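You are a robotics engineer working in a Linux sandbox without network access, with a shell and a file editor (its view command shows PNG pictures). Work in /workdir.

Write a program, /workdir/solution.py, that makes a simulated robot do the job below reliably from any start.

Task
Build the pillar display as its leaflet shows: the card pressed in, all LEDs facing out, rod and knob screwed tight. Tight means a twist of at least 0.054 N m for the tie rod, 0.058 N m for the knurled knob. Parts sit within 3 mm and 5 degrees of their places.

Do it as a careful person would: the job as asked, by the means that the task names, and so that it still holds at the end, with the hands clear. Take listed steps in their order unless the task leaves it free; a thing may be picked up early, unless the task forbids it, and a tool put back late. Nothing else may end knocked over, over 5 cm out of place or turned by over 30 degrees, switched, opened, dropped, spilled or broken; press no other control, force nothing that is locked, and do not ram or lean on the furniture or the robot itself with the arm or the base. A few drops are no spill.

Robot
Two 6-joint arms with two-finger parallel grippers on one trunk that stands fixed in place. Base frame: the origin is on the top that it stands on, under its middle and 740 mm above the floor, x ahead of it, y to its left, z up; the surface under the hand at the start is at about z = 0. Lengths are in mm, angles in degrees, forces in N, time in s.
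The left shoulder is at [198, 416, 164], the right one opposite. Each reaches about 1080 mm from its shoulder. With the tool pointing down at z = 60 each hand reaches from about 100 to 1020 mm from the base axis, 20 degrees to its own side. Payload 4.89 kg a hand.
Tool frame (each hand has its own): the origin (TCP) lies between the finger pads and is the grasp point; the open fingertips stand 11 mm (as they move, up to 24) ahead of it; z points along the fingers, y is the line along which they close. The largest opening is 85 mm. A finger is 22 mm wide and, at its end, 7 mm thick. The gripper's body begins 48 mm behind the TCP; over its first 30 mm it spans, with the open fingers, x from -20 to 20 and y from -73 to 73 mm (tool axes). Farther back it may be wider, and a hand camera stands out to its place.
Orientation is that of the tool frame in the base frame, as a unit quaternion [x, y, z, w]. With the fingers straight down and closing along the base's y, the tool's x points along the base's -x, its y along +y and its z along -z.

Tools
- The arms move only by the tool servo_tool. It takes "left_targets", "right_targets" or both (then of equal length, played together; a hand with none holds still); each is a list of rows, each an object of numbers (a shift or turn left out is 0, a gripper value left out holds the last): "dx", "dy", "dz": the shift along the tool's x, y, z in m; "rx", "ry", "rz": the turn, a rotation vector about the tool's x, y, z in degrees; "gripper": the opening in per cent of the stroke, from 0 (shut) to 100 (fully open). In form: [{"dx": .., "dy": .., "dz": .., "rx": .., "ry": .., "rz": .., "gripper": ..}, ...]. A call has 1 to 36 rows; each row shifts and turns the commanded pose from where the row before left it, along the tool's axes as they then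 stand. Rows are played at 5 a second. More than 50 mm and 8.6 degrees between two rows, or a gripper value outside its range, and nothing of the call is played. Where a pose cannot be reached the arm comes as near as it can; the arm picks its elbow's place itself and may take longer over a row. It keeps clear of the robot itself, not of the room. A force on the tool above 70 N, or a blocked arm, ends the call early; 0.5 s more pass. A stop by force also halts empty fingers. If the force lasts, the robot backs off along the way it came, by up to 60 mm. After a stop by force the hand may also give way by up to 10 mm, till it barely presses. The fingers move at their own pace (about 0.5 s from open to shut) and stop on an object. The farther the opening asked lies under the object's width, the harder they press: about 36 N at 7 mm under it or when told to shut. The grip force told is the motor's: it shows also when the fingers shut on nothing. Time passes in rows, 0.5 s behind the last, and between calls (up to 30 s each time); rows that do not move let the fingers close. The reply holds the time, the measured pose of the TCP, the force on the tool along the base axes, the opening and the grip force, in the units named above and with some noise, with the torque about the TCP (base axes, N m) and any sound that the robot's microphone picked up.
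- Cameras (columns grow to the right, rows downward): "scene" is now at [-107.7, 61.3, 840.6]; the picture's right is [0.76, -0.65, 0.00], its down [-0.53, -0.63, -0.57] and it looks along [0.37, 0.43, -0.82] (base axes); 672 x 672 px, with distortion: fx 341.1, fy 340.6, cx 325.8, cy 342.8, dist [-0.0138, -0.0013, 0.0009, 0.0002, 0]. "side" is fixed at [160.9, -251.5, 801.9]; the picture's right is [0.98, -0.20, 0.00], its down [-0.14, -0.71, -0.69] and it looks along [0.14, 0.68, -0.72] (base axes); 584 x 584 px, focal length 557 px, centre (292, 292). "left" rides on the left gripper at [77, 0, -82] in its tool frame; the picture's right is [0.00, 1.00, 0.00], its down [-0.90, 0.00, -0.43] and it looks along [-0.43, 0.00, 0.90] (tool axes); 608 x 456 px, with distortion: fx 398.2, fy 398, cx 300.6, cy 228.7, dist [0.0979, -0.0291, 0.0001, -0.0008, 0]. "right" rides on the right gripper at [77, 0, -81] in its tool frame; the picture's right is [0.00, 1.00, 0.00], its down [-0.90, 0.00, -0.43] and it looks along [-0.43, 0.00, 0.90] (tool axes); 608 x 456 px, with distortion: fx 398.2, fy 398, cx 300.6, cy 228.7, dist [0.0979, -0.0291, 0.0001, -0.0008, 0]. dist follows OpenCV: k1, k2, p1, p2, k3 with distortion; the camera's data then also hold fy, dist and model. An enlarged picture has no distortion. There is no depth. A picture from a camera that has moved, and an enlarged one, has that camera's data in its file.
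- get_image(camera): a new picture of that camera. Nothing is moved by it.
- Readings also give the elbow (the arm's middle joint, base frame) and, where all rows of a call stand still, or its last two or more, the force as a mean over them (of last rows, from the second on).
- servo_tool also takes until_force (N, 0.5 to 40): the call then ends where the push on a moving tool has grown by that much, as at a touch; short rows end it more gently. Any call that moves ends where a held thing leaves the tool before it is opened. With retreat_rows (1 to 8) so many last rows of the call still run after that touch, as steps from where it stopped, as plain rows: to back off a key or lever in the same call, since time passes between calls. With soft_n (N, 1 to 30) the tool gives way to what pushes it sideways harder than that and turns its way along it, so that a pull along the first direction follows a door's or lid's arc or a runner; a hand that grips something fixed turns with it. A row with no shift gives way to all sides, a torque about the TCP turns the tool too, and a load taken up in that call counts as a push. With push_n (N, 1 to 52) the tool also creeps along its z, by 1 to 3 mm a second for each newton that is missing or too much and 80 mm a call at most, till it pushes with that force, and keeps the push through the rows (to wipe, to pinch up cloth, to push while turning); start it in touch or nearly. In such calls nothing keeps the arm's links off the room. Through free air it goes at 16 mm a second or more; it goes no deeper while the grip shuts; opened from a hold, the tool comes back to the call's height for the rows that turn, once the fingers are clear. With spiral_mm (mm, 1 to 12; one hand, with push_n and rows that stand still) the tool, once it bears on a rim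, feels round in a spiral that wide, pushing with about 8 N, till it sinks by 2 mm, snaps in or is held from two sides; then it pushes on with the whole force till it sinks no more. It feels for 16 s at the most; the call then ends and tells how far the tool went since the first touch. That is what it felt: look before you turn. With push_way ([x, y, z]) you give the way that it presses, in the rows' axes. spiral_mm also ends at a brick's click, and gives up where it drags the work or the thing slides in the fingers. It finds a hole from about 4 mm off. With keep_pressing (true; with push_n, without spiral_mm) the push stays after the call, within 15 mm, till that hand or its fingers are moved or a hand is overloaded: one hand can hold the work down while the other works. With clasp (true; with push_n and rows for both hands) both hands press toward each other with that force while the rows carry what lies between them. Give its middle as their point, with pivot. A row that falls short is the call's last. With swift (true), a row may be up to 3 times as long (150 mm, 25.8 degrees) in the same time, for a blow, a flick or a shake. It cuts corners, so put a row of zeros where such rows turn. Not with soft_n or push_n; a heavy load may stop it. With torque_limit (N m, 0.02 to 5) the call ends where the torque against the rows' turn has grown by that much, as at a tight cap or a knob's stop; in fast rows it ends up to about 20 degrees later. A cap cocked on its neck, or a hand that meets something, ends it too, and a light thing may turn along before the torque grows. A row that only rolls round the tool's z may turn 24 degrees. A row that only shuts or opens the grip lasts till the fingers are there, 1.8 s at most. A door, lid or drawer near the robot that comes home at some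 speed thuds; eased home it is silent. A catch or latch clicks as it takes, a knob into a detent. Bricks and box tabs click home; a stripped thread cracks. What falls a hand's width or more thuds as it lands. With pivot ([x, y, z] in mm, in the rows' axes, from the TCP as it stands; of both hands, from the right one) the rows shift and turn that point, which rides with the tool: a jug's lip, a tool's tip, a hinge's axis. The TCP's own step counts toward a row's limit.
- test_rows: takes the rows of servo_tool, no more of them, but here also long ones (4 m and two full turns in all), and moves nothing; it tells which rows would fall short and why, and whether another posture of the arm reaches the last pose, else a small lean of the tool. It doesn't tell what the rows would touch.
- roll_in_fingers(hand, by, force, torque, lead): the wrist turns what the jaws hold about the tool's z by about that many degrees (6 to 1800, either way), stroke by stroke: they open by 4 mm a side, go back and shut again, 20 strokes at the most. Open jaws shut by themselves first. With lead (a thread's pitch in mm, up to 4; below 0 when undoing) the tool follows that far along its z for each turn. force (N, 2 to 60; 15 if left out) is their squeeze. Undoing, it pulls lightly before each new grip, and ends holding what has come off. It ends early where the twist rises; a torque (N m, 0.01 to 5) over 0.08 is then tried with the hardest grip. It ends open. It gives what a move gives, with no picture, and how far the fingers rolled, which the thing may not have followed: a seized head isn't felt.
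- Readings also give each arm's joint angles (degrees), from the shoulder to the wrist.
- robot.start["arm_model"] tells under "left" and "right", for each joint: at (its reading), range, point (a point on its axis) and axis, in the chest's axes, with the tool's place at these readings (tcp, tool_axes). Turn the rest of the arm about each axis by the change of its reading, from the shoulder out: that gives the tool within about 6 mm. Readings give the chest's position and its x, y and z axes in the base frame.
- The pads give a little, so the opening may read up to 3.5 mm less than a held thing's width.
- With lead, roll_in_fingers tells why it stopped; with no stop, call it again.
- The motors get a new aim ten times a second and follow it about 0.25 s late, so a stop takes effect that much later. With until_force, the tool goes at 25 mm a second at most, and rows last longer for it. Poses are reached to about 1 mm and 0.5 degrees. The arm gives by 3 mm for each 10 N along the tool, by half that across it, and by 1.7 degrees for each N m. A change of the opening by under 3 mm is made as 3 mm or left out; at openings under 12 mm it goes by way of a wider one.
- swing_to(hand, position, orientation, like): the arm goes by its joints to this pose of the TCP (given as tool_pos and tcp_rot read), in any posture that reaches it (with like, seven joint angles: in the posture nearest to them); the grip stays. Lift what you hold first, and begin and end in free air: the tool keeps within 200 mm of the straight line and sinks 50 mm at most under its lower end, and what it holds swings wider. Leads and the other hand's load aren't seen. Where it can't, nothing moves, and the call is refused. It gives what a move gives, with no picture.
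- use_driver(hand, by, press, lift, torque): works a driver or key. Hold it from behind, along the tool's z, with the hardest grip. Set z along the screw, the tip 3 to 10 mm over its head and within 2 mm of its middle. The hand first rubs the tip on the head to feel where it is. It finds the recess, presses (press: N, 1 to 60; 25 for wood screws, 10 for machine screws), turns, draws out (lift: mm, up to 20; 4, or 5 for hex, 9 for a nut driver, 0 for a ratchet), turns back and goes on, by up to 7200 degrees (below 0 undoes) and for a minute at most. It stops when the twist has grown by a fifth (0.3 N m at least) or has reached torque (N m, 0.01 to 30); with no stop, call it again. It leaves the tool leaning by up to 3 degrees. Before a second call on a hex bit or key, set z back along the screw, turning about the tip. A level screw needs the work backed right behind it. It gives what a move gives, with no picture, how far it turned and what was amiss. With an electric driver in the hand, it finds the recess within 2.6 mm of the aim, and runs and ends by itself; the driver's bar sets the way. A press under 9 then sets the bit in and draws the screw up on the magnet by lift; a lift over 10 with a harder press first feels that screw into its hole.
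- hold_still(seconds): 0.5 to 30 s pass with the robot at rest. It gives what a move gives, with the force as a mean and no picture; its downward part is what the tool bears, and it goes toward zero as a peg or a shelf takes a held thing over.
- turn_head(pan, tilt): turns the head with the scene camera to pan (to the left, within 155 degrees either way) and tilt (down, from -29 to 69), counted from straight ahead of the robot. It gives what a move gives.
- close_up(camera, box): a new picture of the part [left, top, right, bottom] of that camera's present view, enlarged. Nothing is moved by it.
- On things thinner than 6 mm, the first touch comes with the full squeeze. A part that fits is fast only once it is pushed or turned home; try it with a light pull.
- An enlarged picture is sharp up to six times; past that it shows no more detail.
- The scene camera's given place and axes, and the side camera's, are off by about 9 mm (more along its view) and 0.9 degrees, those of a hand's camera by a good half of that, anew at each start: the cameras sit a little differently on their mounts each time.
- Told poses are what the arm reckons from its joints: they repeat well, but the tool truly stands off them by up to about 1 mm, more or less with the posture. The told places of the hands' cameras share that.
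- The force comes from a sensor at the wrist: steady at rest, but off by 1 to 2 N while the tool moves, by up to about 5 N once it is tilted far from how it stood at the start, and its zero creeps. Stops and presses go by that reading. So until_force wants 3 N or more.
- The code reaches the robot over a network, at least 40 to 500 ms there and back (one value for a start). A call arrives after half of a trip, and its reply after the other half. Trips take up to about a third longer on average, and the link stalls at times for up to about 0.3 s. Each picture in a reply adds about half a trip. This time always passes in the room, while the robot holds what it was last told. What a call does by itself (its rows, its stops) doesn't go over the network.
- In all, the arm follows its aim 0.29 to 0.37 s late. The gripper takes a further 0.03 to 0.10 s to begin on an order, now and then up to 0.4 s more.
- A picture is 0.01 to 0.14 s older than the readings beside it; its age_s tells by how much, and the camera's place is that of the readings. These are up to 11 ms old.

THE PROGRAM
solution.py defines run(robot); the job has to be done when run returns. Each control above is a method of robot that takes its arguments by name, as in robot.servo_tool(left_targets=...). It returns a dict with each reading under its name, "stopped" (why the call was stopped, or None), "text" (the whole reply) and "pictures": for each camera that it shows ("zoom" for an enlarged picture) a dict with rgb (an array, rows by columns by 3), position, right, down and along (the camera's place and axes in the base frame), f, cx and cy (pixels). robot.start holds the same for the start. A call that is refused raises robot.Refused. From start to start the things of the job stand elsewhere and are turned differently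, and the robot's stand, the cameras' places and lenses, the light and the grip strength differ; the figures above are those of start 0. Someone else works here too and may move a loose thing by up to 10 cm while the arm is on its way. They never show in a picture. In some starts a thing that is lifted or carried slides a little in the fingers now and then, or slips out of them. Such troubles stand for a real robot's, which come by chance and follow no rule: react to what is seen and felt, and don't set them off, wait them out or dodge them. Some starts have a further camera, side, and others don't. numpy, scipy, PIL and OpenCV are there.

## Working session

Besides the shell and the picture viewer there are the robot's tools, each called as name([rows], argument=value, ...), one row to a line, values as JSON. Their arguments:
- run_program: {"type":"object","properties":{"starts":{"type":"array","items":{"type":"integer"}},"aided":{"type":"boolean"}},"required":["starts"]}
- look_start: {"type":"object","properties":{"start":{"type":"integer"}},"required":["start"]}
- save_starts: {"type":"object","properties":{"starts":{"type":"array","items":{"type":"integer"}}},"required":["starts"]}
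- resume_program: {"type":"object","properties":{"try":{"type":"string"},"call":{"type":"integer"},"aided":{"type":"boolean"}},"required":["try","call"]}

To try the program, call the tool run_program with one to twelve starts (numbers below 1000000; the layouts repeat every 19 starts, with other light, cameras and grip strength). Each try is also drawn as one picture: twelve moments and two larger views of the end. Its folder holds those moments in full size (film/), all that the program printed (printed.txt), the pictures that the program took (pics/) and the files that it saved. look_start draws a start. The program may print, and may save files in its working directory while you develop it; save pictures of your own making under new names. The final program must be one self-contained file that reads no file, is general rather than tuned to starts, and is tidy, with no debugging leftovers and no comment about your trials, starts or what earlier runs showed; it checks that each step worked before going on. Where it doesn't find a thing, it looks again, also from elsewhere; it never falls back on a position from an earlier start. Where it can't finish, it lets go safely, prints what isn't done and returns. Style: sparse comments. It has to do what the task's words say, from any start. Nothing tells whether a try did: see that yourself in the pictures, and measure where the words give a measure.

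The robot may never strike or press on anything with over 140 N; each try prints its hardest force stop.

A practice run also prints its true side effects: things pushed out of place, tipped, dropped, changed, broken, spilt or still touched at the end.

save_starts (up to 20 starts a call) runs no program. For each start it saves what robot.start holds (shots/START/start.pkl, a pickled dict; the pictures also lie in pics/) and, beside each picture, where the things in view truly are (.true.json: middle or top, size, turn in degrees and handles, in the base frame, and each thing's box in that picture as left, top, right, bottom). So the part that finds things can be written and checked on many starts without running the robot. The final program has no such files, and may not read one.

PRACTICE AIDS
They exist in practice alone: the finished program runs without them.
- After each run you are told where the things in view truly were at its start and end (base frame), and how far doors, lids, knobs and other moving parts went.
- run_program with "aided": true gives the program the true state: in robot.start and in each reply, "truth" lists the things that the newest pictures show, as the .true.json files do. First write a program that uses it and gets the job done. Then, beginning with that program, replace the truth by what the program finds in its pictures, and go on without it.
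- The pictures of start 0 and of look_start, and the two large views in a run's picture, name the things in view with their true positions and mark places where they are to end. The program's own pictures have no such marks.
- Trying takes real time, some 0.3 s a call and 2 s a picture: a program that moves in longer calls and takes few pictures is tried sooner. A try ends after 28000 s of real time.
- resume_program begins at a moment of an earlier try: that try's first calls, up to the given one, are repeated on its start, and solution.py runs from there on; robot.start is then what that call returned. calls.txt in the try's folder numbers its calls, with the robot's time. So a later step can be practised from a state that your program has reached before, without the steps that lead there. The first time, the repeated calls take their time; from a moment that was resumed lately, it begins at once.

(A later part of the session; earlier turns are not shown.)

```bash
cd /workdir && python3 dev/chk.py 032 && ls && wc -l src/*.py
```

```text
== 032_start38
54 survey 10 [ 750. 1080. -890.] base 0.87 holder 0.57 rack 0.56 cap 1.34 knob 1.17
142 room [0. 0.] [29.5 5.43]
164 slide base [29.5 5.43] [30. 5.3]
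564 pin module -0.87 [ 3.49 0.46 -0.03 -0.19 0.29 -179.72] TRUE [3.8 0.7 0. ] tilt 0 n=155 s=0.59 [-3.55 -0.38 -0.03 -0.18 -0.12 0.28] #57
606 pin module -0.67 [ -2.82 1.28 -0.03 0.11 -1.15 179.09] TRUE [-2.8 0.7 -0. ] tilt 0 n=147 s=0.50 [ 2.79 -0.98 -0.03 -0.73 -0.07 -0.91] #64
660 hand module 0.43 0.56 [-0.14 -0. -6.25 -0. -0. 0. ] TRUE [0.2 0.4 5.3] tilt 0 n=21 s=0.28 [-0.01 0. 0.09 0. 0.02 0. ] #74
687 pin module -0.95 [ 2.2 0.46 0.04 0. 0.46 -179.65] TRUE [ 2.3 0.6 -0. ] tilt 0 n=158 s=0.51 [-2.2 -0.34 0.03 -0.29 0. 0.35] #78
757 look knob n=135 s=0.59 [1.94 0.18 0. 0. 0. 0. ] #89
rolls [900, 900, 204, 1, 900, 900, 229, 1] locates 8 end 963 seated knob TRUE [ 0.3  1.2 -0.3] ti
== 032_start39
59 survey 10 [ 710. 567. -1430.] base 1.14 holder 0.53 rack 1.17 cap 0.63 knob 0.91
169 choose card right 3.0 [ 0. 17. 36.]
213 choose rod right 0.0 [ 0. 0. 26.]
240 dropped rod [238.95 4.94 72.65]
242 trouble the rod left the fingers
243 choose rod right 0.0 [ 0. 0. 26.]
253 pin rod 0.00 [ 2.4 -4.54 0.79 -11.64 -6.59 0.01] TRUE [ 291.3 -68.2 -132.7] tilt 90 n=94 s=0.29 [ 0.03 0.03 -0.04 -2.05 -1.23 0. ] #28
253 trouble the rod is not where it was seen
253 choose rod right 0.0 [ 0. 0. 26.]
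262 pin rod 0.00 [ 2.64 -4.86 0.85 -11.98 -7.11 -0.01] TRUE [ 290.7 -67.1 -135.2] tilt 90 n=92 s=0.28 [-0.04 -0.02 0. -2.28 -1.28 0. ] #30
262 trouble the rod is not where it was seen
262 choose rod right 0.0 [ 0. 0. 26.]
271 pin rod 0.00 [ 2.64 -4.98 0.81 -11.92 -7.21 0.08] TRUE [ 290.2 -67.7 -136. ] tilt 90 n=92 s=0.27 [-0.06 -0.07 -0.07 -1.78 -1.85 0. ] #32
271 trouble the rod is not where it was seen
271 choose rod right 0.0 [ 0. 0. 26.]
280 pin rod 0.00 [ 3.22 -3.38 0.65 -10.36 -6.23 0.01] TRUE [ 290.9 -70.2 -128.9] tilt 90 n=91 s=0.28 [ 0.6 0.38 0.07 -0.86 -0.62 0. ] #34
280 trouble the rod is not where it was seen
280 choose rod right 0.0 [ 0. 0. 26.]
288 pin rod 0.00 [ 2.84 -4.47 0.8 -11.52 -6.85 -0.05] TRUE [ 290.7 -67.7 -133.7] tilt 90 n=92 s=0.25 [ 0.21 0.23 -0.04 -1.77 -0.6 0. ] #36
rolls [] locates 10 end 288 pin rod 0.00 [  2.84  -4.47   0.8  -
== 032_start40
61 survey 10 [ 750. 510. -1520.] base 0.65 holder 0.51 rack 0.76 cap 1.26 knob 0.69
218 trouble the rack stands otherwise than it was thought to
227 choose card right 2.9 [ 0. 17. 36.]
274 choose rod right 0.0 [ 0. 0. 26.]
488 choose post right 0.7 [ 38. -38. 14.]
529 choose post right 0.1 [38. 38. 14.]
566 choose post right 0.1 [-38. -38. 14.]
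602 choose post right 1.0 [-38. 38. 14.]
641 choose module right 5.6 [-38. 0. 34.]
691 choose module right 4.9 [38. -0. 34.]
702 pin module -0.94 [ 2.5 0.31 -0.1 -0.03 0.08 -179.35] TRUE [ 2.1 -0.4 0.1] tilt 0 n=163 s=0.59 [-2.51 -0.29 -0.1 -0.05 -0.02 0.65] #75
734 choose module right 6.0 [ 0. -38. 34.]
778 choose module right 6.3 [ 0. 38. 34.]
821 choose cap right 0.2 [ 0. 0. 148.]
859 choose knob right 2.4 [ 0. 0. 174.]
864 look knob n=132 s=0.53 [-0.27 -4.99 0. 0. 0. 0. ] #100
rolls [890, 900, 200, 1, 900, 900, 211, 1] locates 21 end 1076 seated knob TRUE [-0.3 -0.1  1. ] t
== 032_start41
60 survey 10 [ 740. 710. -1260.] base 0.43 holder 1.01 rack 0.55 cap 0.00 knob 1.11
200 trouble the card does not go in
209 trouble the left arm was stopped: out of reach
223 trouble the card does not go in
265 hand card 0.36 0.54 [ 0.21 0.11 -9.09 0. -0.25 -0. ] TRUE [-0.7 0.1 1.5] tilt 2 n=10 s=0.21 [-0.38 0. -0.22 0. 0.48 0. ] #31
265 trouble the card slid 9 mm in the fingers
320 trouble the left arm was stopped: out of reach
329 trouble the left arm was stopped: out of reach
338 trouble the left arm was stopped: out of reach
346 hand card 0.15 0.42 [ 3.33 0.06 -8.26 -0. -3.94 -0.01] TRUE [-0.5 -0.1 2.3] tilt 5 n=10 s=0.00 [0. 0. 0. 0. 0. 0.] #44
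398 trouble the left arm was stopped: out of reach
410 trouble the left arm was stopped: out of reach
963 pin module -0.93 [ 2.84 0.2 0.01 0.13 0.41 -179.55] TRUE [ 2.2 -0. -0.2] tilt 0 n=178 s=0.58 [-2.8 -0.09 0.01 -0.26 0.08 0.45] #108
972 hand module 0.40 0.40 [ 1.32 -0. -0.22 -0. -0.65 0. ] TRUE [ 4. -2.5 -25.6] tilt 7 n=24 s=0.25 [-0.11 0. -0.11 0. 0.65 0. ] #109
978 hand module 0.34 0.34 [ 0.41 0. -0.1 -0. -0.13 -0. ] TRUE [ 3.5 -4.7 -26.6] tilt 9 n=22 s=0.19 [-0.16 0. -0.08 0. 0.13 0. ] #111
987 dropped module [200.98 245.28 120.82]
989 trouble the module left the fingers
1002 pin module 0.01 [-0.91 0.88 0.07 0.03 -0.01 2.06] TRUE [-230.9 -159.2 29. ] tilt 0 n=176 s=0.14 [-0.91 0.87 0.07 0.03 -0.01 2.06] #113
1002 pin module -0.00 [ 1.53 2.83 0.05 -0.22 0.61 -179.57] TRUE [228.9 167.1 29.5] tilt 0 n=176 s=0.10 [-1.58 -2.67 0.05 -0.39 -0.14 0.43] #114
1002 trouble the module is not where it was seen
1013 pin module 0.01 [ 1.21 -2.94 -0.1 -0.2 -0.04 -0.98] TRUE [-224.4 -167.7 28.9] tilt 0 n=178 s=0.11 [ 1.19 -2.86 -0.1 -0.2 -0.04 -0.98] #116
1013 pin module -0.01 [ 1.31 3.24 0.06 -0.06 1.12 -179.32] TRUE [229.4 165.9 31.1] tilt 0 n=178 s=0.13 [-1.33 -2.94 0.06 -0.72 -0.04 0.68] #117
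1013 trouble the module is not where it was seen
1024 pin module 0.00 [ 1.55 0.86 -0.03 -0.13 0.03 1.34] TRUE [-231.5 -162.2 28.6] tilt 0 n=177 s=0.14 [ 1.56 0.92 -0.03 -0.13 0.03 1.34] #119
1024 pin module -0.00 [ 1.64 2.21 -0.02 0.05 0.35 178.6 ] TRUE [223.6 174.6 28.3] tilt 0 n=178 s=0.13 [-1.65 -2.31 -0.02 0.22 -0.03 -1.4 ] #120
1024 trouble the module is not where it was seen
1035 pin module 0.01 [ 1.52 -3.38 -0.07 -0.56 0.05 -0.62] TRUE [-225.8 -166.2 27.6] tilt 0 n=178 s=0.18 [ 1.54 -3.15 -0.07 -0.56 0.05 -0.62] #122
1035 pin module -0.01 [ 1.61 4.11 0.01 -0.11 1.59 -179.97] TRUE [227.8 168.7 32. ] tilt 0 n=178 s=0.14 [-1.64 -3.68 0.01 -1.02 -0.07 0.02] #123
1035 trouble the module is not where it was seen
1046 pin module 0.02 [ 1.43 -3.42 -0.05 -0.43 0.05 -0.22] TRUE [-227. -164.4 27.4] tilt 0 n=178 s=0.16 [ 1.45 -3.25 -0.05 -0.43 0.05 -0.22] #125
1046 pin module -0.01 [ 1.59 0.65 -0.04 -0.11 -0.25 -178.17] TRUE [233. 159.9 28.1] tilt 0 n=178 s=0.13 [-1.62 -0.71 -0.04 0.16 -0.07 1.83] #126
rolls [900, 900, 205, 0] locates 10 end 1046 pin module -0.01 [   1.59    0.65  
== 032_start42
54 survey 10 [ 690. 660. -1330.] base 1.12 holder 0.52 rack 1.17 cap 0.00 knob 0.64
rolls [] locates 14 end 129 locate cap [ 480 -600] 0.00 #14
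== 032_start43
59 survey 10 [ 740. 490. -1490.] base 1.31 holder 1.20 rack 0.72 cap 0.00 knob 1.10
201 choose card right 3.8 [ 0. 17. 36.]
258 choose rod right 0.0 [ 0. 0. 26.]
465 choose post right 0.0 [38. 38. 14.]
502 choose post right 0.7 [-38. 38. 14.]
520 hand post 0.29 0.86 [ 0.56 0.08 -20.94 -0. -0.16 -0. ] TRUE [0.2 0.5 0.1] tilt 0 n=46 s=0.14 [-0.03 0. 0.33 0. 0.07 0. ] #42
520 trouble the post slid 21 mm in the fingers
534 choose post right 0.7 [-38. 38. 14.]
568 choose post right 0.1 [ 38. -38. 14.]
604 choose post right 1.0 [-38. -38. 14.]
640 choose module right 5.6 [ 0. -38. 34.]
652 pin module -0.67 [ -2.97 -0.29 -0.03 -0.1 0.18 178.92] TRUE [-2.1 -0.4 0.1] tilt 0 n=143 s=0.52 [ 2.99 0.24 -0.03 0.12 0.06 -1.08] #65
685 choose module right 5.4 [ 0. 38. 34.]
727 choose module right 6.4 [38. -0. 34.]
738 pin module -0.93 [ 2.66 1.52 -0.02 0.12 -0.78 179.78] TRUE [ 2.1 0.3 -0.2] tilt 0 n=172 s=0.50 [-2.69 -1.31 -0.02 -0.5 -0.08 -0.22] #79
771 choose module right 6.5 [-38. 0. 34.]
781 pin module -0.70 [ -1.96 -0.17 0.1 -0.2 0.17 178.96] TRUE [-2.4 -0.3 0.1] tilt 0 n=142 s=0.50 [ 2.01 0.12 0.1 0.11 0.13 -1.04] #86
810 choose cap right 3.9 [ 0. 0. 148.]
831 dropped cap [ 206.56 -404.36 141.7 ]
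833 trouble the cap left the fingers
834 choose cap right 3.9 [ 0. 0. 148.]
868 choose knob right 2.3 [ 0. 0. 174.]
rolls [900, 900, 191, 1, 900, 900, 236, 0] locates 14 end 1086 seated knob TRUE [-0.2  0.   1.6] t
dev
pics
runs
shots
solution.py
src
start0
summ.py
summ2.py
  201 src/a_shapes.py
  206 src/b_arm.py
  210 src/c_plan.py
  182 src/d_view.py
  176 src/e_find.py
  201 src/f_rig.py
  256 src/g_sight.py
  295 src/h_job.py
 1727 total
```

```bash
cd /workdir && cat src/a_shapes.py src/b_arm.py
```

```text
"""Builds the pillar display: card, tie rod, four posts, four LED modules, cap and knob.

Lengths are in mm and angles in degrees; poses are 4 x 4 matrices.
"""
import itertools
import math

import cv2
import numpy as np
from scipy.optimize import least_squares
from scipy.spatial.transform import Rotation

UP = np.array([0.0, 0.0, 1.0])


class Trouble(Exception):
    """A step did not work."""


# ---------------------------------------------------------------- poses

def shift(x=0.0, y=0.0, z=0.0):
    T = np.eye(4)
    T[:3, 3] = x, y, z
    return T


def turn(x=0.0, y=0.0, z=0.0):
    T = np.eye(4)
    T[:3, :3] = Rotation.from_rotvec([x, y, z], degrees=True).as_matrix()
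    return T


def flat(x, y, yaw, z=0.0):
    return shift(x, y, z) @ turn(z=yaw)


def twist(v):
    return shift(*v[:3]) @ turn(*v[3:6])


def untwist(T):
    return np.r_[T[:3, 3], Rotation.from_matrix(T[:3, :3]).as_rotvec(degrees=True)]


def apply(T, points):
    return np.asarray(points, float) @ T[:3, :3].T + T[:3, 3]


def yaw_of(T):
    return math.degrees(math.atan2(T[1, 0], T[0, 0]))


def norm(v):
    return np.linalg.norm(v, axis=-1)


def gap(A, B):
    """Distance and angle between two poses."""
    v = untwist(inv(A) @ B)
    return norm(v[:3]), norm(v[3:])


def blend(A, B, f):
    v = untwist(inv(A) @ B)
    return A @ twist(f * v)


inv = np.linalg.inv
DOWN = turn(y=180)


# ---------------------------------------------------------------- the kit

def box(hx, hy, z0, z1, x=0.0, y=0.0):
    return np.array([[x - hx, y - hy, z0], [x + hx, y + hy, z1]], float)


def outline(hx, hy, z, x=0.0, y=0.0):
    c = [(x + i * hx, y + j * hy, z) for i, j in ((-1, -1), (1, -1), (1, 1), (-1, 1))]
    return [(c[k], c[(k + 1) % 4]) for k in range(4)]


def uprights(hx, hy, z0, z1, x=0.0, y=0.0):
    return [((x + i * hx, y + j * hy, z0), (x + i * hx, y + j * hy, z1)) for i in (-1, 1) for j in (-1, 1)]


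def circle(r, z, x=0.0, y=0.0, n=16):
    c = [(x + r * math.cos(a), y + r * math.sin(a), z) for a in np.linspace(0, 2 * math.pi, n + 1)]
    return list(zip(c, c[1:]))


def cross(z, outer, groove, core):
    """The section of a corner post."""
    quarter = [(core, groove), (outer, groove), (outer, outer), (groove, outer), (groove, core)]
    c = [tuple(p) for a in range(0, 360, 90) for p in apply(flat(0, 0, a, z), np.c_[quarter, np.zeros(5)])]
    return list(zip(c, c[1:] + c[:1]))


def slab(hx, hy, z0, z1, y=0.0):
    return outline(hx, hy, z0, y=y) + uprights(hx, hy, z0, z1, y=y) + outline(hx, hy, z1, y=y)


class Shape:
    """Boxes, round pieces (radius, foot, top) and the edges that show in pictures."""

    def __init__(self, boxes=(), rounds=(), edges=()):
        self.boxes = np.array(list(boxes) + [box(r, r, a, b) for r, a, b in rounds])
        self.screens = np.array(list(boxes) + [box(0.7 * r, 0.7 * r, a, b) for r, a, b in rounds])
        self.rounds = rounds
        self.edges = np.array(edges, float).reshape(-1, 2, 3)
        self.bounds = np.array([self.boxes[:, 0].min(0), self.boxes[:, 1].max(0)])
        self.height = self.bounds[1, 2]


CORNERS = ((1, 1), (-1, 1), (-1, -1), (1, -1))
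POST_HOLES = ((0, -32), (0, 32), (-55, -32), (-55, 32))
RACK_SLOTS = (-81, -27, 27, 81)

SHAPES = {
    'base': Shape(
        [box(65, 65, 0, 34), box(20.1, 4.5, 34, 42, y=17)],
        edges=outline(65, 65, 34) + outline(20.1, 4.5, 42, y=17)
        + [e for i, j in CORNERS for e in outline(8.95, 8.95, 34, 37.5 * i, 37.5 * j)]),
    'holder': Shape([box(80, 55, 0, 28)], edges=outline(80, 55, 28) + outline(80, 55, 0)),
    'rack': Shape([box(50, 105, 0, 28)], edges=outline(50, 105, 28) + outline(50, 105, 0)),
    'card': Shape(
        [box(20, 1, 7, 59), box(16, 1, 0, 7), box(13, 3.5, 34, 52)], edges=slab(20, 1, 7, 59) + outline(16, 1, 0)),
    'rod': Shape(rounds=[(5.95, 7.1, 123), (3, 125.2, 155.5), (2.1, 155.5, 157.1), (3, 0, 6)]),
    'post': Shape(
        [box(7.5, 7.5, 0, 141)],
        edges=uprights(7.5, 7.5, 2, 139) + cross(141, 6.65, 3, 3.55) + cross(1.4, 7.5, 2.1, 3.55)),
    'module': Shape(
        [box(29.4, 2.5, 0, 120, y=-4), box(33, 1.5, 1.3, 118.7), box(24.5, 2.5, 2, 118, y=4)],
        edges=slab(29.4, 2.5, 0, 120, y=-4) + slab(33, 1.5, 1.3, 118.7)[:8] + outline(32.4, 0.8, 120)[1::2]
        + slab(24.5, 2.5, 2, 118, y=4)),
    'cap': Shape(
        [box(49.5, 49.5, 0, 12), box(17, 17, 12, 26)],
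        edges=outline(49.5, 49.5, 12) + outline(17, 17, 26) + circle(3.4, 26, n=8)),
    'knob': Shape(rounds=[(13.6, 0, 17)]),
}

SEATS = {
    'card': [shift(0, 17, 35.5)],
    'rod': [shift(z=26.5)],
    'post': [shift(37.5 * i, 37.5 * j, 14) for i, j in CORNERS],
    'module': [turn(z=a) @ shift(0, -37.5, 34) for a in (0, 90, 180, 270)],
    'cap': [shift(z=148.5)],
    'knob': [shift(z=174.5)],
}
# How far above its seat a part meets the mouth that takes it.
STROKE = {'card': 6.5, 'rod': 7.5, 'post': 20, 'module': 121, 'cap': 35, 'knob': 9}
# Turns about its own axis that leave a part the same.
TURNS = {'card': (0,), 'post': range(0, 360, 90), 'module': (0,), 'cap': range(0, 360, 90),
         'rod': range(0, 360, 45), 'knob': range(0, 360, 45)}
ORDER = ('card', 'rod') + ('post',) * 4 + ('module',) * 4 + ('cap', 'knob')


class Thing:
    """A thing that lies on the table (no parent) or rides on another thing or in a hand."""

    def __init__(self, kind, local, parent=None):
        self.kind, self.local, self.parent = kind, local, parent
        self.shape = SHAPES[kind]
        self.home = None if parent is None else (parent, local)

    @property
    def T(self):
        return self.local if self.parent is None else self.parent.T @ self.local

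    def attach(self, parent, T):
        self.parent = parent
        self.local = T if parent is None else inv(parent.T) @ T

    def corners(self):
        return apply(self.T, list(itertools.product(*self.shape.bounds.T)))


def stock(holder, rack):
    """The parts as they come, standing in the two holders."""
    parts = [Thing('card', shift(55, 32, 4), holder), Thing('rod', shift(54, -33, 4), holder)]
    parts += [Thing('post', shift(x, y, 4), holder) for x, y in POST_HOLES]
    return parts + [Thing('module', shift(0, y, 4), rack) for y in RACK_SLOTS]


def box_distances(points, T, boxes):
    """Signed distance from each point to the nearest of the boxes at pose T."""
    p = (points - T[:3, 3]) @ T[:3, :3]
    best = np.inf
    for low, high in boxes:
        d = np.abs(p - (low + high) / 2) - (high - low) / 2
        best = np.minimum(best, norm(np.maximum(d, 0)) + np.minimum(d.max(-1), 0))
    return best


def fill(low, high, largest):
    """Balls (x, y, z, radius) that fill a box."""
    low, high = np.minimum(low, high), np.maximum(low, high)
    r = min((high - low).min() / 2, largest)
    axes = [np.linspace(a + r, b - r, math.ceil((b - a - 2 * r) / (1.5 * r) - 1e-6) + 1) for a, b in zip(low, high)]
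    return np.array([(*p, r) for p in itertools.product(*axes)])


# ---------------------------------------------------------------- the arms

PAD = 12.0  # a grasp's point lies this far ahead of the TCP
SAG = 24.0  # how far a part may slide in the fingers and still be held
HOVER = SAG + 8
OVERHEAD = 190.0  # above everything on the table
MAST = np.array([(0, 0, 35, 62), (45, 0, 100, 45), (-55, 0, 100, 45)]
                + [(13 - 0.2 * z, 0, z, 40) for z in range(140, 800, 50)] + [(-140, 0, 860, 100)], float)


def finger_boxes(opening):
    half = opening / 2
    tip = math.sqrt(57 ** 2 - (half - 5) ** 2) - 32.5
    one = [((-11, half, tip - 7), (11, half + 7, tip)), ((-11, half, tip - 38), (11, half + 14, tip - 6)),
           ((-14, half + 2, tip - 58), (14, half + 32, tip - 40)), ((-18, 20, -84), (18, 65 + opening / 8, -56)),
           ((-18, half / 2 + 8, -58), (18, half / 2 + 48, tip - 58))]
    one = np.array(one, float)
    return np.sort(np.concatenate([one, one * (1, -1, 1)]), axis=1)


def hand_balls(opening, known={}):
    """The gripper and its camera as balls in the tool frame, margins included."""
    key = round(opening)
    if key not in known:
        balls = [fill(low, high, 5 if high[2] > -30 else 10) for low, high in finger_boxes(key)]
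        balls = np.concatenate(balls) + (0, 0, 0, 1)
        body = [(0, 0, -74, 28), (0, 22, -74, 27), (0, -22, -74, 27), (0, 0, -115, 44), (0, 0, -155, 46),
                (83, 0, -96, 26), (55, 0, -112, 22), (-44, 0, -102, 31)]
        known[key] = np.concatenate([balls, body])
    return known[key]


def part_balls(shape):
    """A held part as balls, with the room that it takes if it slides down in the fingers."""
    low, high = shape.bounds
    return fill(np.minimum(low, -6) * (1, 1, 0) - SAG * UP, np.maximum(high, 6), 9)


class Arm:
    """A UR5e in its elbow-up posture.

    A config is (heading, reach and height of the wrist, pitch, lean, roll), angles in radians.
    """
    UPPER, FORE, SHOULDER, ASIDE, WRIST, TOOL = 425.0, 392.0, 164.0, 134.0, 100.0, 242.0
    HOUSING = (70.0, 115.0, 160.0)

    def __init__(self, name, foot):
        self.name, self.foot = name, np.array([foot[0], foot[1], 0.0])
        self.side = -1.0 if name == 'left' else 1.0
        self.column = np.array([(*foot[:2], z, r) for z, r in ((15, 80), (80, 66), (160, 66), (195, 62))])
        self.T, self.aim = np.eye(4), np.eye(4)
        self.opening, self.shut, self.held = 85.0, False, None
        self.eye, self.calibrated = np.eye(4), False

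    def axes(self, heading, pitch):
        zero = np.zeros_like(heading)
        ahead = np.stack([np.cos(heading), np.sin(heading), zero], -1)
        left = np.stack([-np.sin(heading), np.cos(heading), zero], -1)
        c, s = np.cos(pitch)[..., None], np.sin(pitch)[..., None]
        return ahead, left, c * ahead - s * UP, -s * ahead - c * UP

    def config(self, T):
        x, z = T[..., :3, 0], T[..., :3, 2]
        w = T[..., :3, 3] - self.TOOL * z - self.foot
        reach = np.sqrt(np.maximum(w[..., 0] ** 2 + w[..., 1] ** 2 - self.ASIDE ** 2, 0))
        heading = np.arctan2(w[..., 1], w[..., 0]) - self.side * np.arctan2(self.ASIDE, reach)
        heading = (heading + math.pi) % (2 * math.pi) - math.pi
        ahead, left, _, _ = self.axes(heading, heading)
        pitch = np.arctan2(-(z * ahead).sum(-1), -z[..., 2])
        link = self.axes(heading, pitch)[2]
        lean = np.arcsin(np.clip((z * left).sum(-1), -1, 1))
        roll = np.arctan2((x * np.cross(z, link)).sum(-1), -(x * link).sum(-1))
        return np.stack([heading, reach, w[..., 2], pitch, lean, roll], -1)

    def pose(self, c):
        heading, reach, height, pitch, lean, roll = np.moveaxis(c, -1, 0)
        ahead, left, link, down = self.axes(heading, pitch)
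        z = np.cos(lean)[..., None] * down + np.sin(lean)[..., None] * left
        x = np.sin(roll)[..., None] * np.cross(z, link) - np.cos(roll)[..., None] * link
        T = np.zeros(heading.shape + (4, 4))
        T[..., :3, 0], T[..., :3, 1], T[..., :3, 2], T[..., 3, 3] = x, np.cross(z, x), z, 1
        T[..., :3, 3] = (self.foot + reach[..., None] * ahead + self.side * self.ASIDE * left
                         + height[..., None] * UP + self.TOOL * z)
        return T

    def links(self, T):
        """For poses T: the room left to the joints' limits, and the links as balls."""
        heading, reach, height, pitch, lean, roll = np.moveaxis(self.config(T), -1, 0)
        ahead, left, link, _ = self.axes(heading, pitch)
        inward = self.side * left
        a, h = reach - self.WRIST * np.cos(pitch), height + self.WRIST * np.sin(pitch) - self.SHOULDER
        span = np.maximum(np.hypot(a, h), 40)
        lift = np.arctan2(a, h) - np.arccos(
            np.clip((span ** 2 + self.UPPER ** 2 - self.FORE ** 2) / (2 * span * self.UPPER), -1, 1))
        room = np.minimum.reduce([
            span - 162, 800 - span, reach - 50, 3 * (166 - np.degrees(np.abs(heading))),
            3 * (168 - np.degrees(np.abs(roll))), 3 * (np.degrees(lift) + 88), 3 * (66 - np.degrees(np.abs(lean)))])
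        shoulder = self.foot + self.SHOULDER * UP
        elbow = shoulder + self.UPPER * (np.sin(lift)[:, None] * ahead + np.cos(lift)[:, None] * UP)
        wrist = shoulder + a[:, None] * ahead + h[:, None] * UP
        hand, z = T[:, :3, 3] - self.TOOL * T[:, :3, 2], T[:, :3, 2]
        balls = [(shoulder + s * inward, 64) for s in self.HOUSING]
        balls += [(shoulder + f * (elbow - shoulder) + 138 * inward, 60) for f in np.linspace(0.1, 0.9, 7)]
        balls += [(elbow + s * inward, 72) for s in (7, 80, 150)]
        balls += [(elbow + f * (wrist - elbow) + 7 * inward, 54) for f in np.linspace(0.15, 0.9, 6)]
        balls += [(wrist + s * inward, 54) for s in (-15, 60, 130)]
        balls += [(wrist + self.ASIDE * inward - 25 * link, 54), (hand - 50 * link, 54),
                  (hand - 20 * z, 54), (hand + 45 * z, 50)]
        return room, np.stack([np.c_[p, np.full(len(p), r)] for p, r in balls], 1)

    def carried(self, T, balls):
        """Balls given in the tool frame, at poses T."""
        points = np.einsum('nij,kj->nki', T[:, :3, :3], balls[:, :3]) + T[:, None, :3, 3]
        return np.concatenate([points, np.broadcast_to(balls[:, 3:], points.shape[:2] + (1,))], -1)

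    def body(self, T, opening):
        """The hand as a few large balls, with the margin that the robot keeps to itself."""
        hand = [(0, 0, -80, 44), (0, 0, -120, 54), (83, 0, -96, 38), (-44, 0, -102, 40)]
        for s in (-1, 1):
            hand += [(0, s * (opening / 2 + 7), 8, 27), (0, s * (opening / 2 + 18), -28, 30),
                     (0, s * (50 + opening / 8), -62, 34)]
        return self.carried(T, np.array(hand))


def ball_gaps(a, b):
    """The least gap between balls a (poses, balls, 4) and balls b, for each pose."""
    d = norm(a[:, :, None, :3] - b[..., None, :, :3]) - a[:, :, None, 3] - b[..., None, :, 3]
    return d.min((1, 2))


def walls(ends):
    far, left, right = ends
    return [(np.eye(4), np.array([b], float)) for b in (
        [(far - 10, -3000, 0), (3000, 3000, 3000)], [(-3000, left + 20, 0), (3000, 3000, 3000)],
        [(-3000, -3000, 0), (3000, right - 20, 3000)])]


class World:
    """What stands where, and how much room an arm has among it."""

    def __init__(self, arms):
        self.arms, self.things, self.fixed, self.margin = arms, [], [], 0.0

    def other(self, arm):
        return self.arms[arm is self.arms[0]]

    def fence(self, leaflet, ends):
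        """Takes in the walls, the leaflet and whatever stands beyond the kit on either side."""
        ys = [t.T[1, 3] for t in self.things] + [leaflet[1, 3]]
        spans = [(-210, 210), (-3000, min(ys) - leaflet[1, 3] - 260), (max(ys) - leaflet[1, 3] + 260, 3000)]
        self.fixed = [(leaflet @ turn(y=35), np.array([[(0, a, -10), (60, b, 330)]], float)) for a, b in spans]
        self.fixed += [(leaflet, np.array([[(120, a, 0), (200, b, 170)]], float)) for a, b in spans[:1]]
        self.fixed += [(np.eye(4), np.array([b], float)) for b in (
            [(150, -3000, 0), (3000, min(ys) - 200, 75)], [(150, max(ys) + 200, 0), (3000, 3000, 75)])]
        self.fixed += walls(ends)

    def on(self, parent, kind=None):
        return [t for t in self.things if t.parent is parent and kind in (None, t.kind)]

    def solids(self, ignore=()):
        loose = [t for t in self.things if not isinstance(t.parent, Arm) and t not in ignore]
        return [(t.T, t.shape.boxes) for t in loose] + self.fixed

    def ball_room(self, balls, ignore=(), cap=40.0):
        room = np.minimum((balls[..., 2] - balls[..., 3]).min(-1) + 1, cap)
        for T, boxes in self.solids(ignore):
            corners = apply(T, list(itertools.product(*zip(boxes[:, 0].min(0), boxes[:, 1].max(0)))))
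            reach = balls[..., 3:] + cap
            near = ((balls[..., :3] > corners.min(0) - reach) & (balls[..., :3] < corners.max(0) + reach)).all(-1)
            if near.any():
                picked = balls[near]
                np.minimum.at(room, np.nonzero(near)[0], box_distances(picked[:, :3], T, boxes) - picked[:, 3])
        return room

    def room(self, arm, poses, opening, ignore=(), load=None):
        """The least free distance at each pose; below zero it is out of reach or touches something."""
        T = np.array(poses).reshape(-1, 4, 4)
        room, links = arm.links(T)
        whole = np.concatenate([links, arm.body(T, opening)], 1)
        columns = np.concatenate([a.column for a in self.arms])
        room = np.minimum.reduce([room, ball_gaps(whole[:, 22:], links[:, :10]) + 2,
                                  ball_gaps(whole[:, 13:], columns), ball_gaps(whole[:, 3:], MAST)]) - self.margin
        live = room > -5
        if live.any():
            hand = hand_balls(opening) if load is None else np.concatenate([hand_balls(opening), load])
            hand = arm.carried(T[live], hand)
            room[live] = np.minimum.reduce([room[live], self.ball_room(links[live], ignore),
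                                            self.ball_room(hand, ignore, 20.0)])
            if load is not None:
                robot = np.concatenate([links[live, :10], np.tile(arm.column, (live.sum(), 1, 1))], 1)
                room[live] = np.minimum(room[live], ball_gaps(hand[:, -len(load):], robot))
        return room

    def swing(self, arm, ignore=()):
        """The headings that the arm can turn to before its shoulder sweeps into something."""
        now = arm.config(arm.T)[0]
        headings = now + np.radians(np.arange(-200, 201))
        inward = arm.side * arm.axes(headings, headings)[1]
        balls = [np.c_[arm.foot + arm.SHOULDER * UP + s * inward, np.full(len(inward), 64)] for s in arm.HOUSING]
        room = self.ball_room(np.stack(balls, 1), ignore) - self.margin / 2
        tight = room < min(room[200], 1) - 0.01
        above, below = np.nonzero(tight[200:])[0], np.nonzero(tight[200::-1])[0]
        return (headings[201 - below[0]] if len(below) else -math.pi,
                headings[199 + above[0]] if len(above) else math.pi)
```

```bash
cd /workdir && cat src/c_plan.py
```

```text
# ---------------------------------------------------------------- choosing grasps

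SPARE, LOOSE = 18.0, 8.0  # the opening over a part's width when taking it and when letting go


class Grasp:
    """Where the tool is in a part's frame."""

    def __init__(self, yaw, tilt, height, width, aside=0.0, cost=0.0, y=0.0):
        self.G = shift(0, y, height) @ turn(z=yaw) @ shift(aside) @ DOWN @ turn(y=tilt) @ shift(z=-PAD)
        self.width = width
        self.cost = cost + (tilt / 15) ** 2 + abs(aside) / 10


def above(floor, tilt):
    """The grasp's height at which the lower corner of a tilted finger is at floor."""
    t = math.radians(abs(tilt))
    return floor + 12.5 * math.cos(t) + 11 * math.sin(t)


def grasps(kind, to_seat=True):
    halves, quarters, eighths = (0, 180), range(0, 360, 90), range(0, 360, 45)
    if kind == 'card':
        return [Grasp(a, t, h, 7, math.copysign(s, t), (h - 46) / 4 + s / 3) for a in halves
                for t in (0, 8, -8, 16, -16, 22, -22, 32, -32) for h in (46, 52) for s in (0, 9)]
    if kind == 'rod':
        return [Grasp(a, 0, 108, 12) for a in eighths]
    if kind == 'post':
        return [Grasp(a, t, 121, 15) for a in quarters for t in (0, 15, -15, 28, -28, 42)]
    if kind == 'module':
        return [Grasp(a, t, 106, 13, math.copysign(s, t), 3 * (t > 0), 0.5) for a in halves
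                for t in (-16, -22, 22, -32, 32, -42, 42) for s in (4, 10)]
    if kind == 'cap':
        return [Grasp(a, t, above(13.5, t), 34) for a in quarters for t in (0, 14, -14, 28, -28, 42, -42)]
    if kind == 'knob':
        return [Grasp(a, t, above(2, t), 28) for a in eighths for t in ((0,) if to_seat else (0, 20, -20, 38, -38))]
    return [Grasp(a, t, above(35.5, t), 9, y=17) for a in halves for t in (0, 15, -15, 30, -30, 42)]


def raised(T, height):
    return shift(z=height) @ T


def stroke_of(part, parent):
    """How far a part is lowered into its place on a parent, or on the table."""
    return 0 if parent is None else STROKE[part.kind] if parent.kind == 'base' else 24


class Option:
    """An arm and a grasp that take a part to a seat on a parent, or to a place on the table."""

    def __init__(self, cost, part, arm, grasp, parent, seat):
        self.cost, self.part, self.arm, self.grasp, self.parent, self.seat = cost, part, arm, grasp, parent, seat
        self.stroke = stroke_of(part, parent)

    @property
    def target(self):
        return self.seat if self.parent is None else self.parent.T @ self.seat


def cheapest(options):
    return min(filter(None, options), key=lambda o: o.cost, default=None)


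class Planner:
    def __init__(self, world):
        self.world = world

    def rate(self, arm, strokes, opening, ignore=(), load=None):
        """The cost of each stroke (a list of poses); infinite where it cannot be made."""
        T = np.array(strokes)
        config, cost = arm.config(T), np.full(len(T), np.inf)
        low, high = self.world.swing(arm, ignore)
        live = (config[..., 0].min(1) >= low) & (config[..., 0].max(1) <= high)
        if live.any():
            room = self.world.room(arm, T[live], opening, ignore, load).reshape(live.sum(), -1).min(1)
            reach, roll = config[live, 0, 1], config[live, 0, 5]
            cost[live] = np.where(room < 0, np.inf, np.maximum(8 - room, 0) ** 2 / 12 + (roll / 2.2) ** 2
                                  + np.maximum(np.abs(reach - 450) - 200, 0) / 60)
        return cost

    def seating(self, part, arm, grasp, parent, seats, extra=0.0):
        """The best of the seats for a part in this grasp, or None."""
        frame, stroke = np.eye(4) if parent is None else parent.T, stroke_of(part, parent)
        rises = sorted({0, min(stroke, 18), min(stroke, 45), stroke + HOVER})
        strokes = [[raised(frame @ S @ grasp.G, h) for h in rises] for S in seats]
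        costs = extra + self.rate(arm, strokes, grasp.width + LOOSE, [part])
        return Option(costs.min(), part, arm, grasp, parent, seats[costs.argmin()]) if costs.min() < np.inf else None

    def best(self, part, choices, parent, seats, extra=0.0):
        """The best way to take a part and bring it to one of the seats, or None."""
        best, rises = None, (0, 25, stroke_of(part, part.parent) + HOVER)
        for arm in self.world.arms:
            picks = self.rate(arm, [[raised(part.T @ g.G, h) for h in rises] for g in choices],
                              choices[0].width + SPARE, [part])
            picks += [g.cost + 4 * (not arm.calibrated) for g in choices]
            for k in np.argsort(picks):
                if picks[k] + 0.5 >= (best.cost if best else np.inf):
                    break
                best = cheapest([best, self.seating(part, arm, choices[k], parent, seats, picks[k] + extra)])
        return best

    def inset(self, T):
        """How near a place is to a shoulder; what stands there is in the way, so it goes first and comes last."""
        return max(0.0, 330 - min(norm(T[:2, 3] - arm.foot[:2]) for arm in self.world.arms))

    def open_seats(self, part, base):
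        """The base, its free seats for a part, and what each costs."""
        taken = [t.local[:3, 3] for t in self.world.on(base, part.kind)]
        seats = [S @ turn(z=a) for S in SEATS[part.kind] if all(norm(S[:3, 3] - p) > 10 for p in taken)
                 for a in TURNS[part.kind]]
        extra = np.array([self.inset(base.T @ S) / 5 for S in seats])
        return base, seats, extra - extra.min()

    def to_base(self, part, base):
        return self.best(part, grasps(part.kind), *self.open_seats(part, base))

    def next_move(self, kind, base):
        """The best way to bring a part of this kind to the base, or None."""
        parts = [t for t in self.world.things if t.kind == kind and t.parent is not base]
        for part in sorted(parts, key=lambda t: (t.parent is not None, -self.inset(t.T), t.T[0, 3])):
            option = self.to_base(part, base)
            if option:
                return option

    def relay(self, part, base, spots):
        """A way to set a part down at one of the spots, from where it can be taken to the base."""
        kept = part.local
        for spot in spots:
            seats = [flat(*spot, a) for a in range(0, 360, 45)]
            option = self.best(part, grasps(part.kind, False), None, seats)
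            if option:
                part.local = option.seat
                onward = self.to_base(part, base)
                part.local = kept
                if onward:
                    return option

    def drag(self, thing, offset):
        """A way to slide the base by its card slot, or the rack by a module, or None."""
        riders = self.world.on(thing)
        goal = shift(*offset) @ thing.T
        rim = np.array([e[0] + f * (e[1] - e[0]) for e in thing.shape.edges[:4] for f in np.arange(0, 1, 0.1)])
        rim = np.c_[rim[:, :2], np.full(len(rim), 9.0), np.full(len(rim), 1.0)]
        before, after = (self.world.ball_room(np.c_[apply(T, rim[:, :3]), rim[:, 3]][None], [thing] + riders)[0]
                         for T in (thing.T, goal))
        if after < min(before, 6) or (thing.kind == 'base' and riders):
            return None
        handles = [thing] if thing.kind == 'base' else sorted(riders, key=lambda t: self.inset(t.T))
        for handle in handles:
            choices, options = grasps(handle.kind), []
            for arm in self.world.arms:
                here = [handle.T @ g.G for g in choices]
                costs = self.rate(arm, [[T, raised(T, 36)] for T in here], choices[0].width + SPARE, [handle])
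                kept, thing.local = thing.local, goal
                costs += self.rate(arm, [[shift(*offset, h) @ T for h in (0, 36)] for T in here],
                                   choices[0].width + LOOSE, [handle])
                thing.local = kept
                options += [Option(c + g.cost + 4 * (not arm.calibrated), handle, arm, g, None, shift(*offset) @ handle.T)
                            for c, g in zip(costs, choices) if c < np.inf]
            if options:
                return cheapest(options)

    def rehearse(self, base, kinds):
        """How many parts of these kinds can be brought to the base in turn; a part on the table may be relayed."""
        things, arms = self.world.things, self.world.arms
        kept, count = ([(t.parent, t.local) for t in things], [arm.T for arm in arms]), 0
        self.world.margin = 3.0
        for kind in kinds:
            if kind in ('cap', 'knob'):
                ghost = Thing(kind, base.T @ SEATS[kind][0])
                option = self.to_base(ghost, base)
                ghost = [t for t in things if t.kind == kind]
            else:
                option = self.next_move(kind, base)
                ghost = [option.part] if option else []
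            if option is None:
                break
            for part in ghost:
                part.attach(base, option.target)
            option.arm.T, count = option.target @ option.grasp.G, count + 1
        self.world.margin = 0.0
        for thing, (parent, local) in zip(things, kept[0]):
            thing.parent, thing.local = parent, local
        for arm, T in zip(arms, kept[1]):
            arm.T = T
        return count

    def make_room(self, base, rack, kinds):
        """The least offsets of the rack and the base with which the arms get at all seats and parts."""
        foot = min((arm.foot for arm in self.world.arms), key=lambda p: norm(base.T[:3, 3] - p))
        along = rack.T[:2, 1] * np.sign(rack.T[:2, 1] @ (rack.T[:3, 3] - foot)[:2])
        bearing = math.degrees(math.atan2(*(base.T[:3, 3] - foot)[1::-1]))
        outward = [d * turn(z=bearing + a)[:2, 0] for d in (15, 30, 44) for a in (0, 35, -35, 65, -65)]
        still = [np.zeros(2)]
        pairs = itertools.product(still + [d * along for d in range(15, 106, 15) if self.drag(rack, d * along)],
                                  still + outward)
        kept, best = (rack.local, base.local), (-1, None)
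        for pair in sorted(pairs, key=lambda p: norm(p[0]) + 2.5 * norm(p[1])):
            rack.local, base.local = shift(*pair[0]) @ kept[0], kept[1]
            if pair[1].any() and not self.drag(base, pair[1]):
                continue
            base.local = shift(*pair[1]) @ kept[1]
            best = max(best, (self.rehearse(base, kinds), pair), key=lambda b: b[0])
            if best[0] == len(kinds):
                break
        rack.local, base.local = kept
        return best[1]
```

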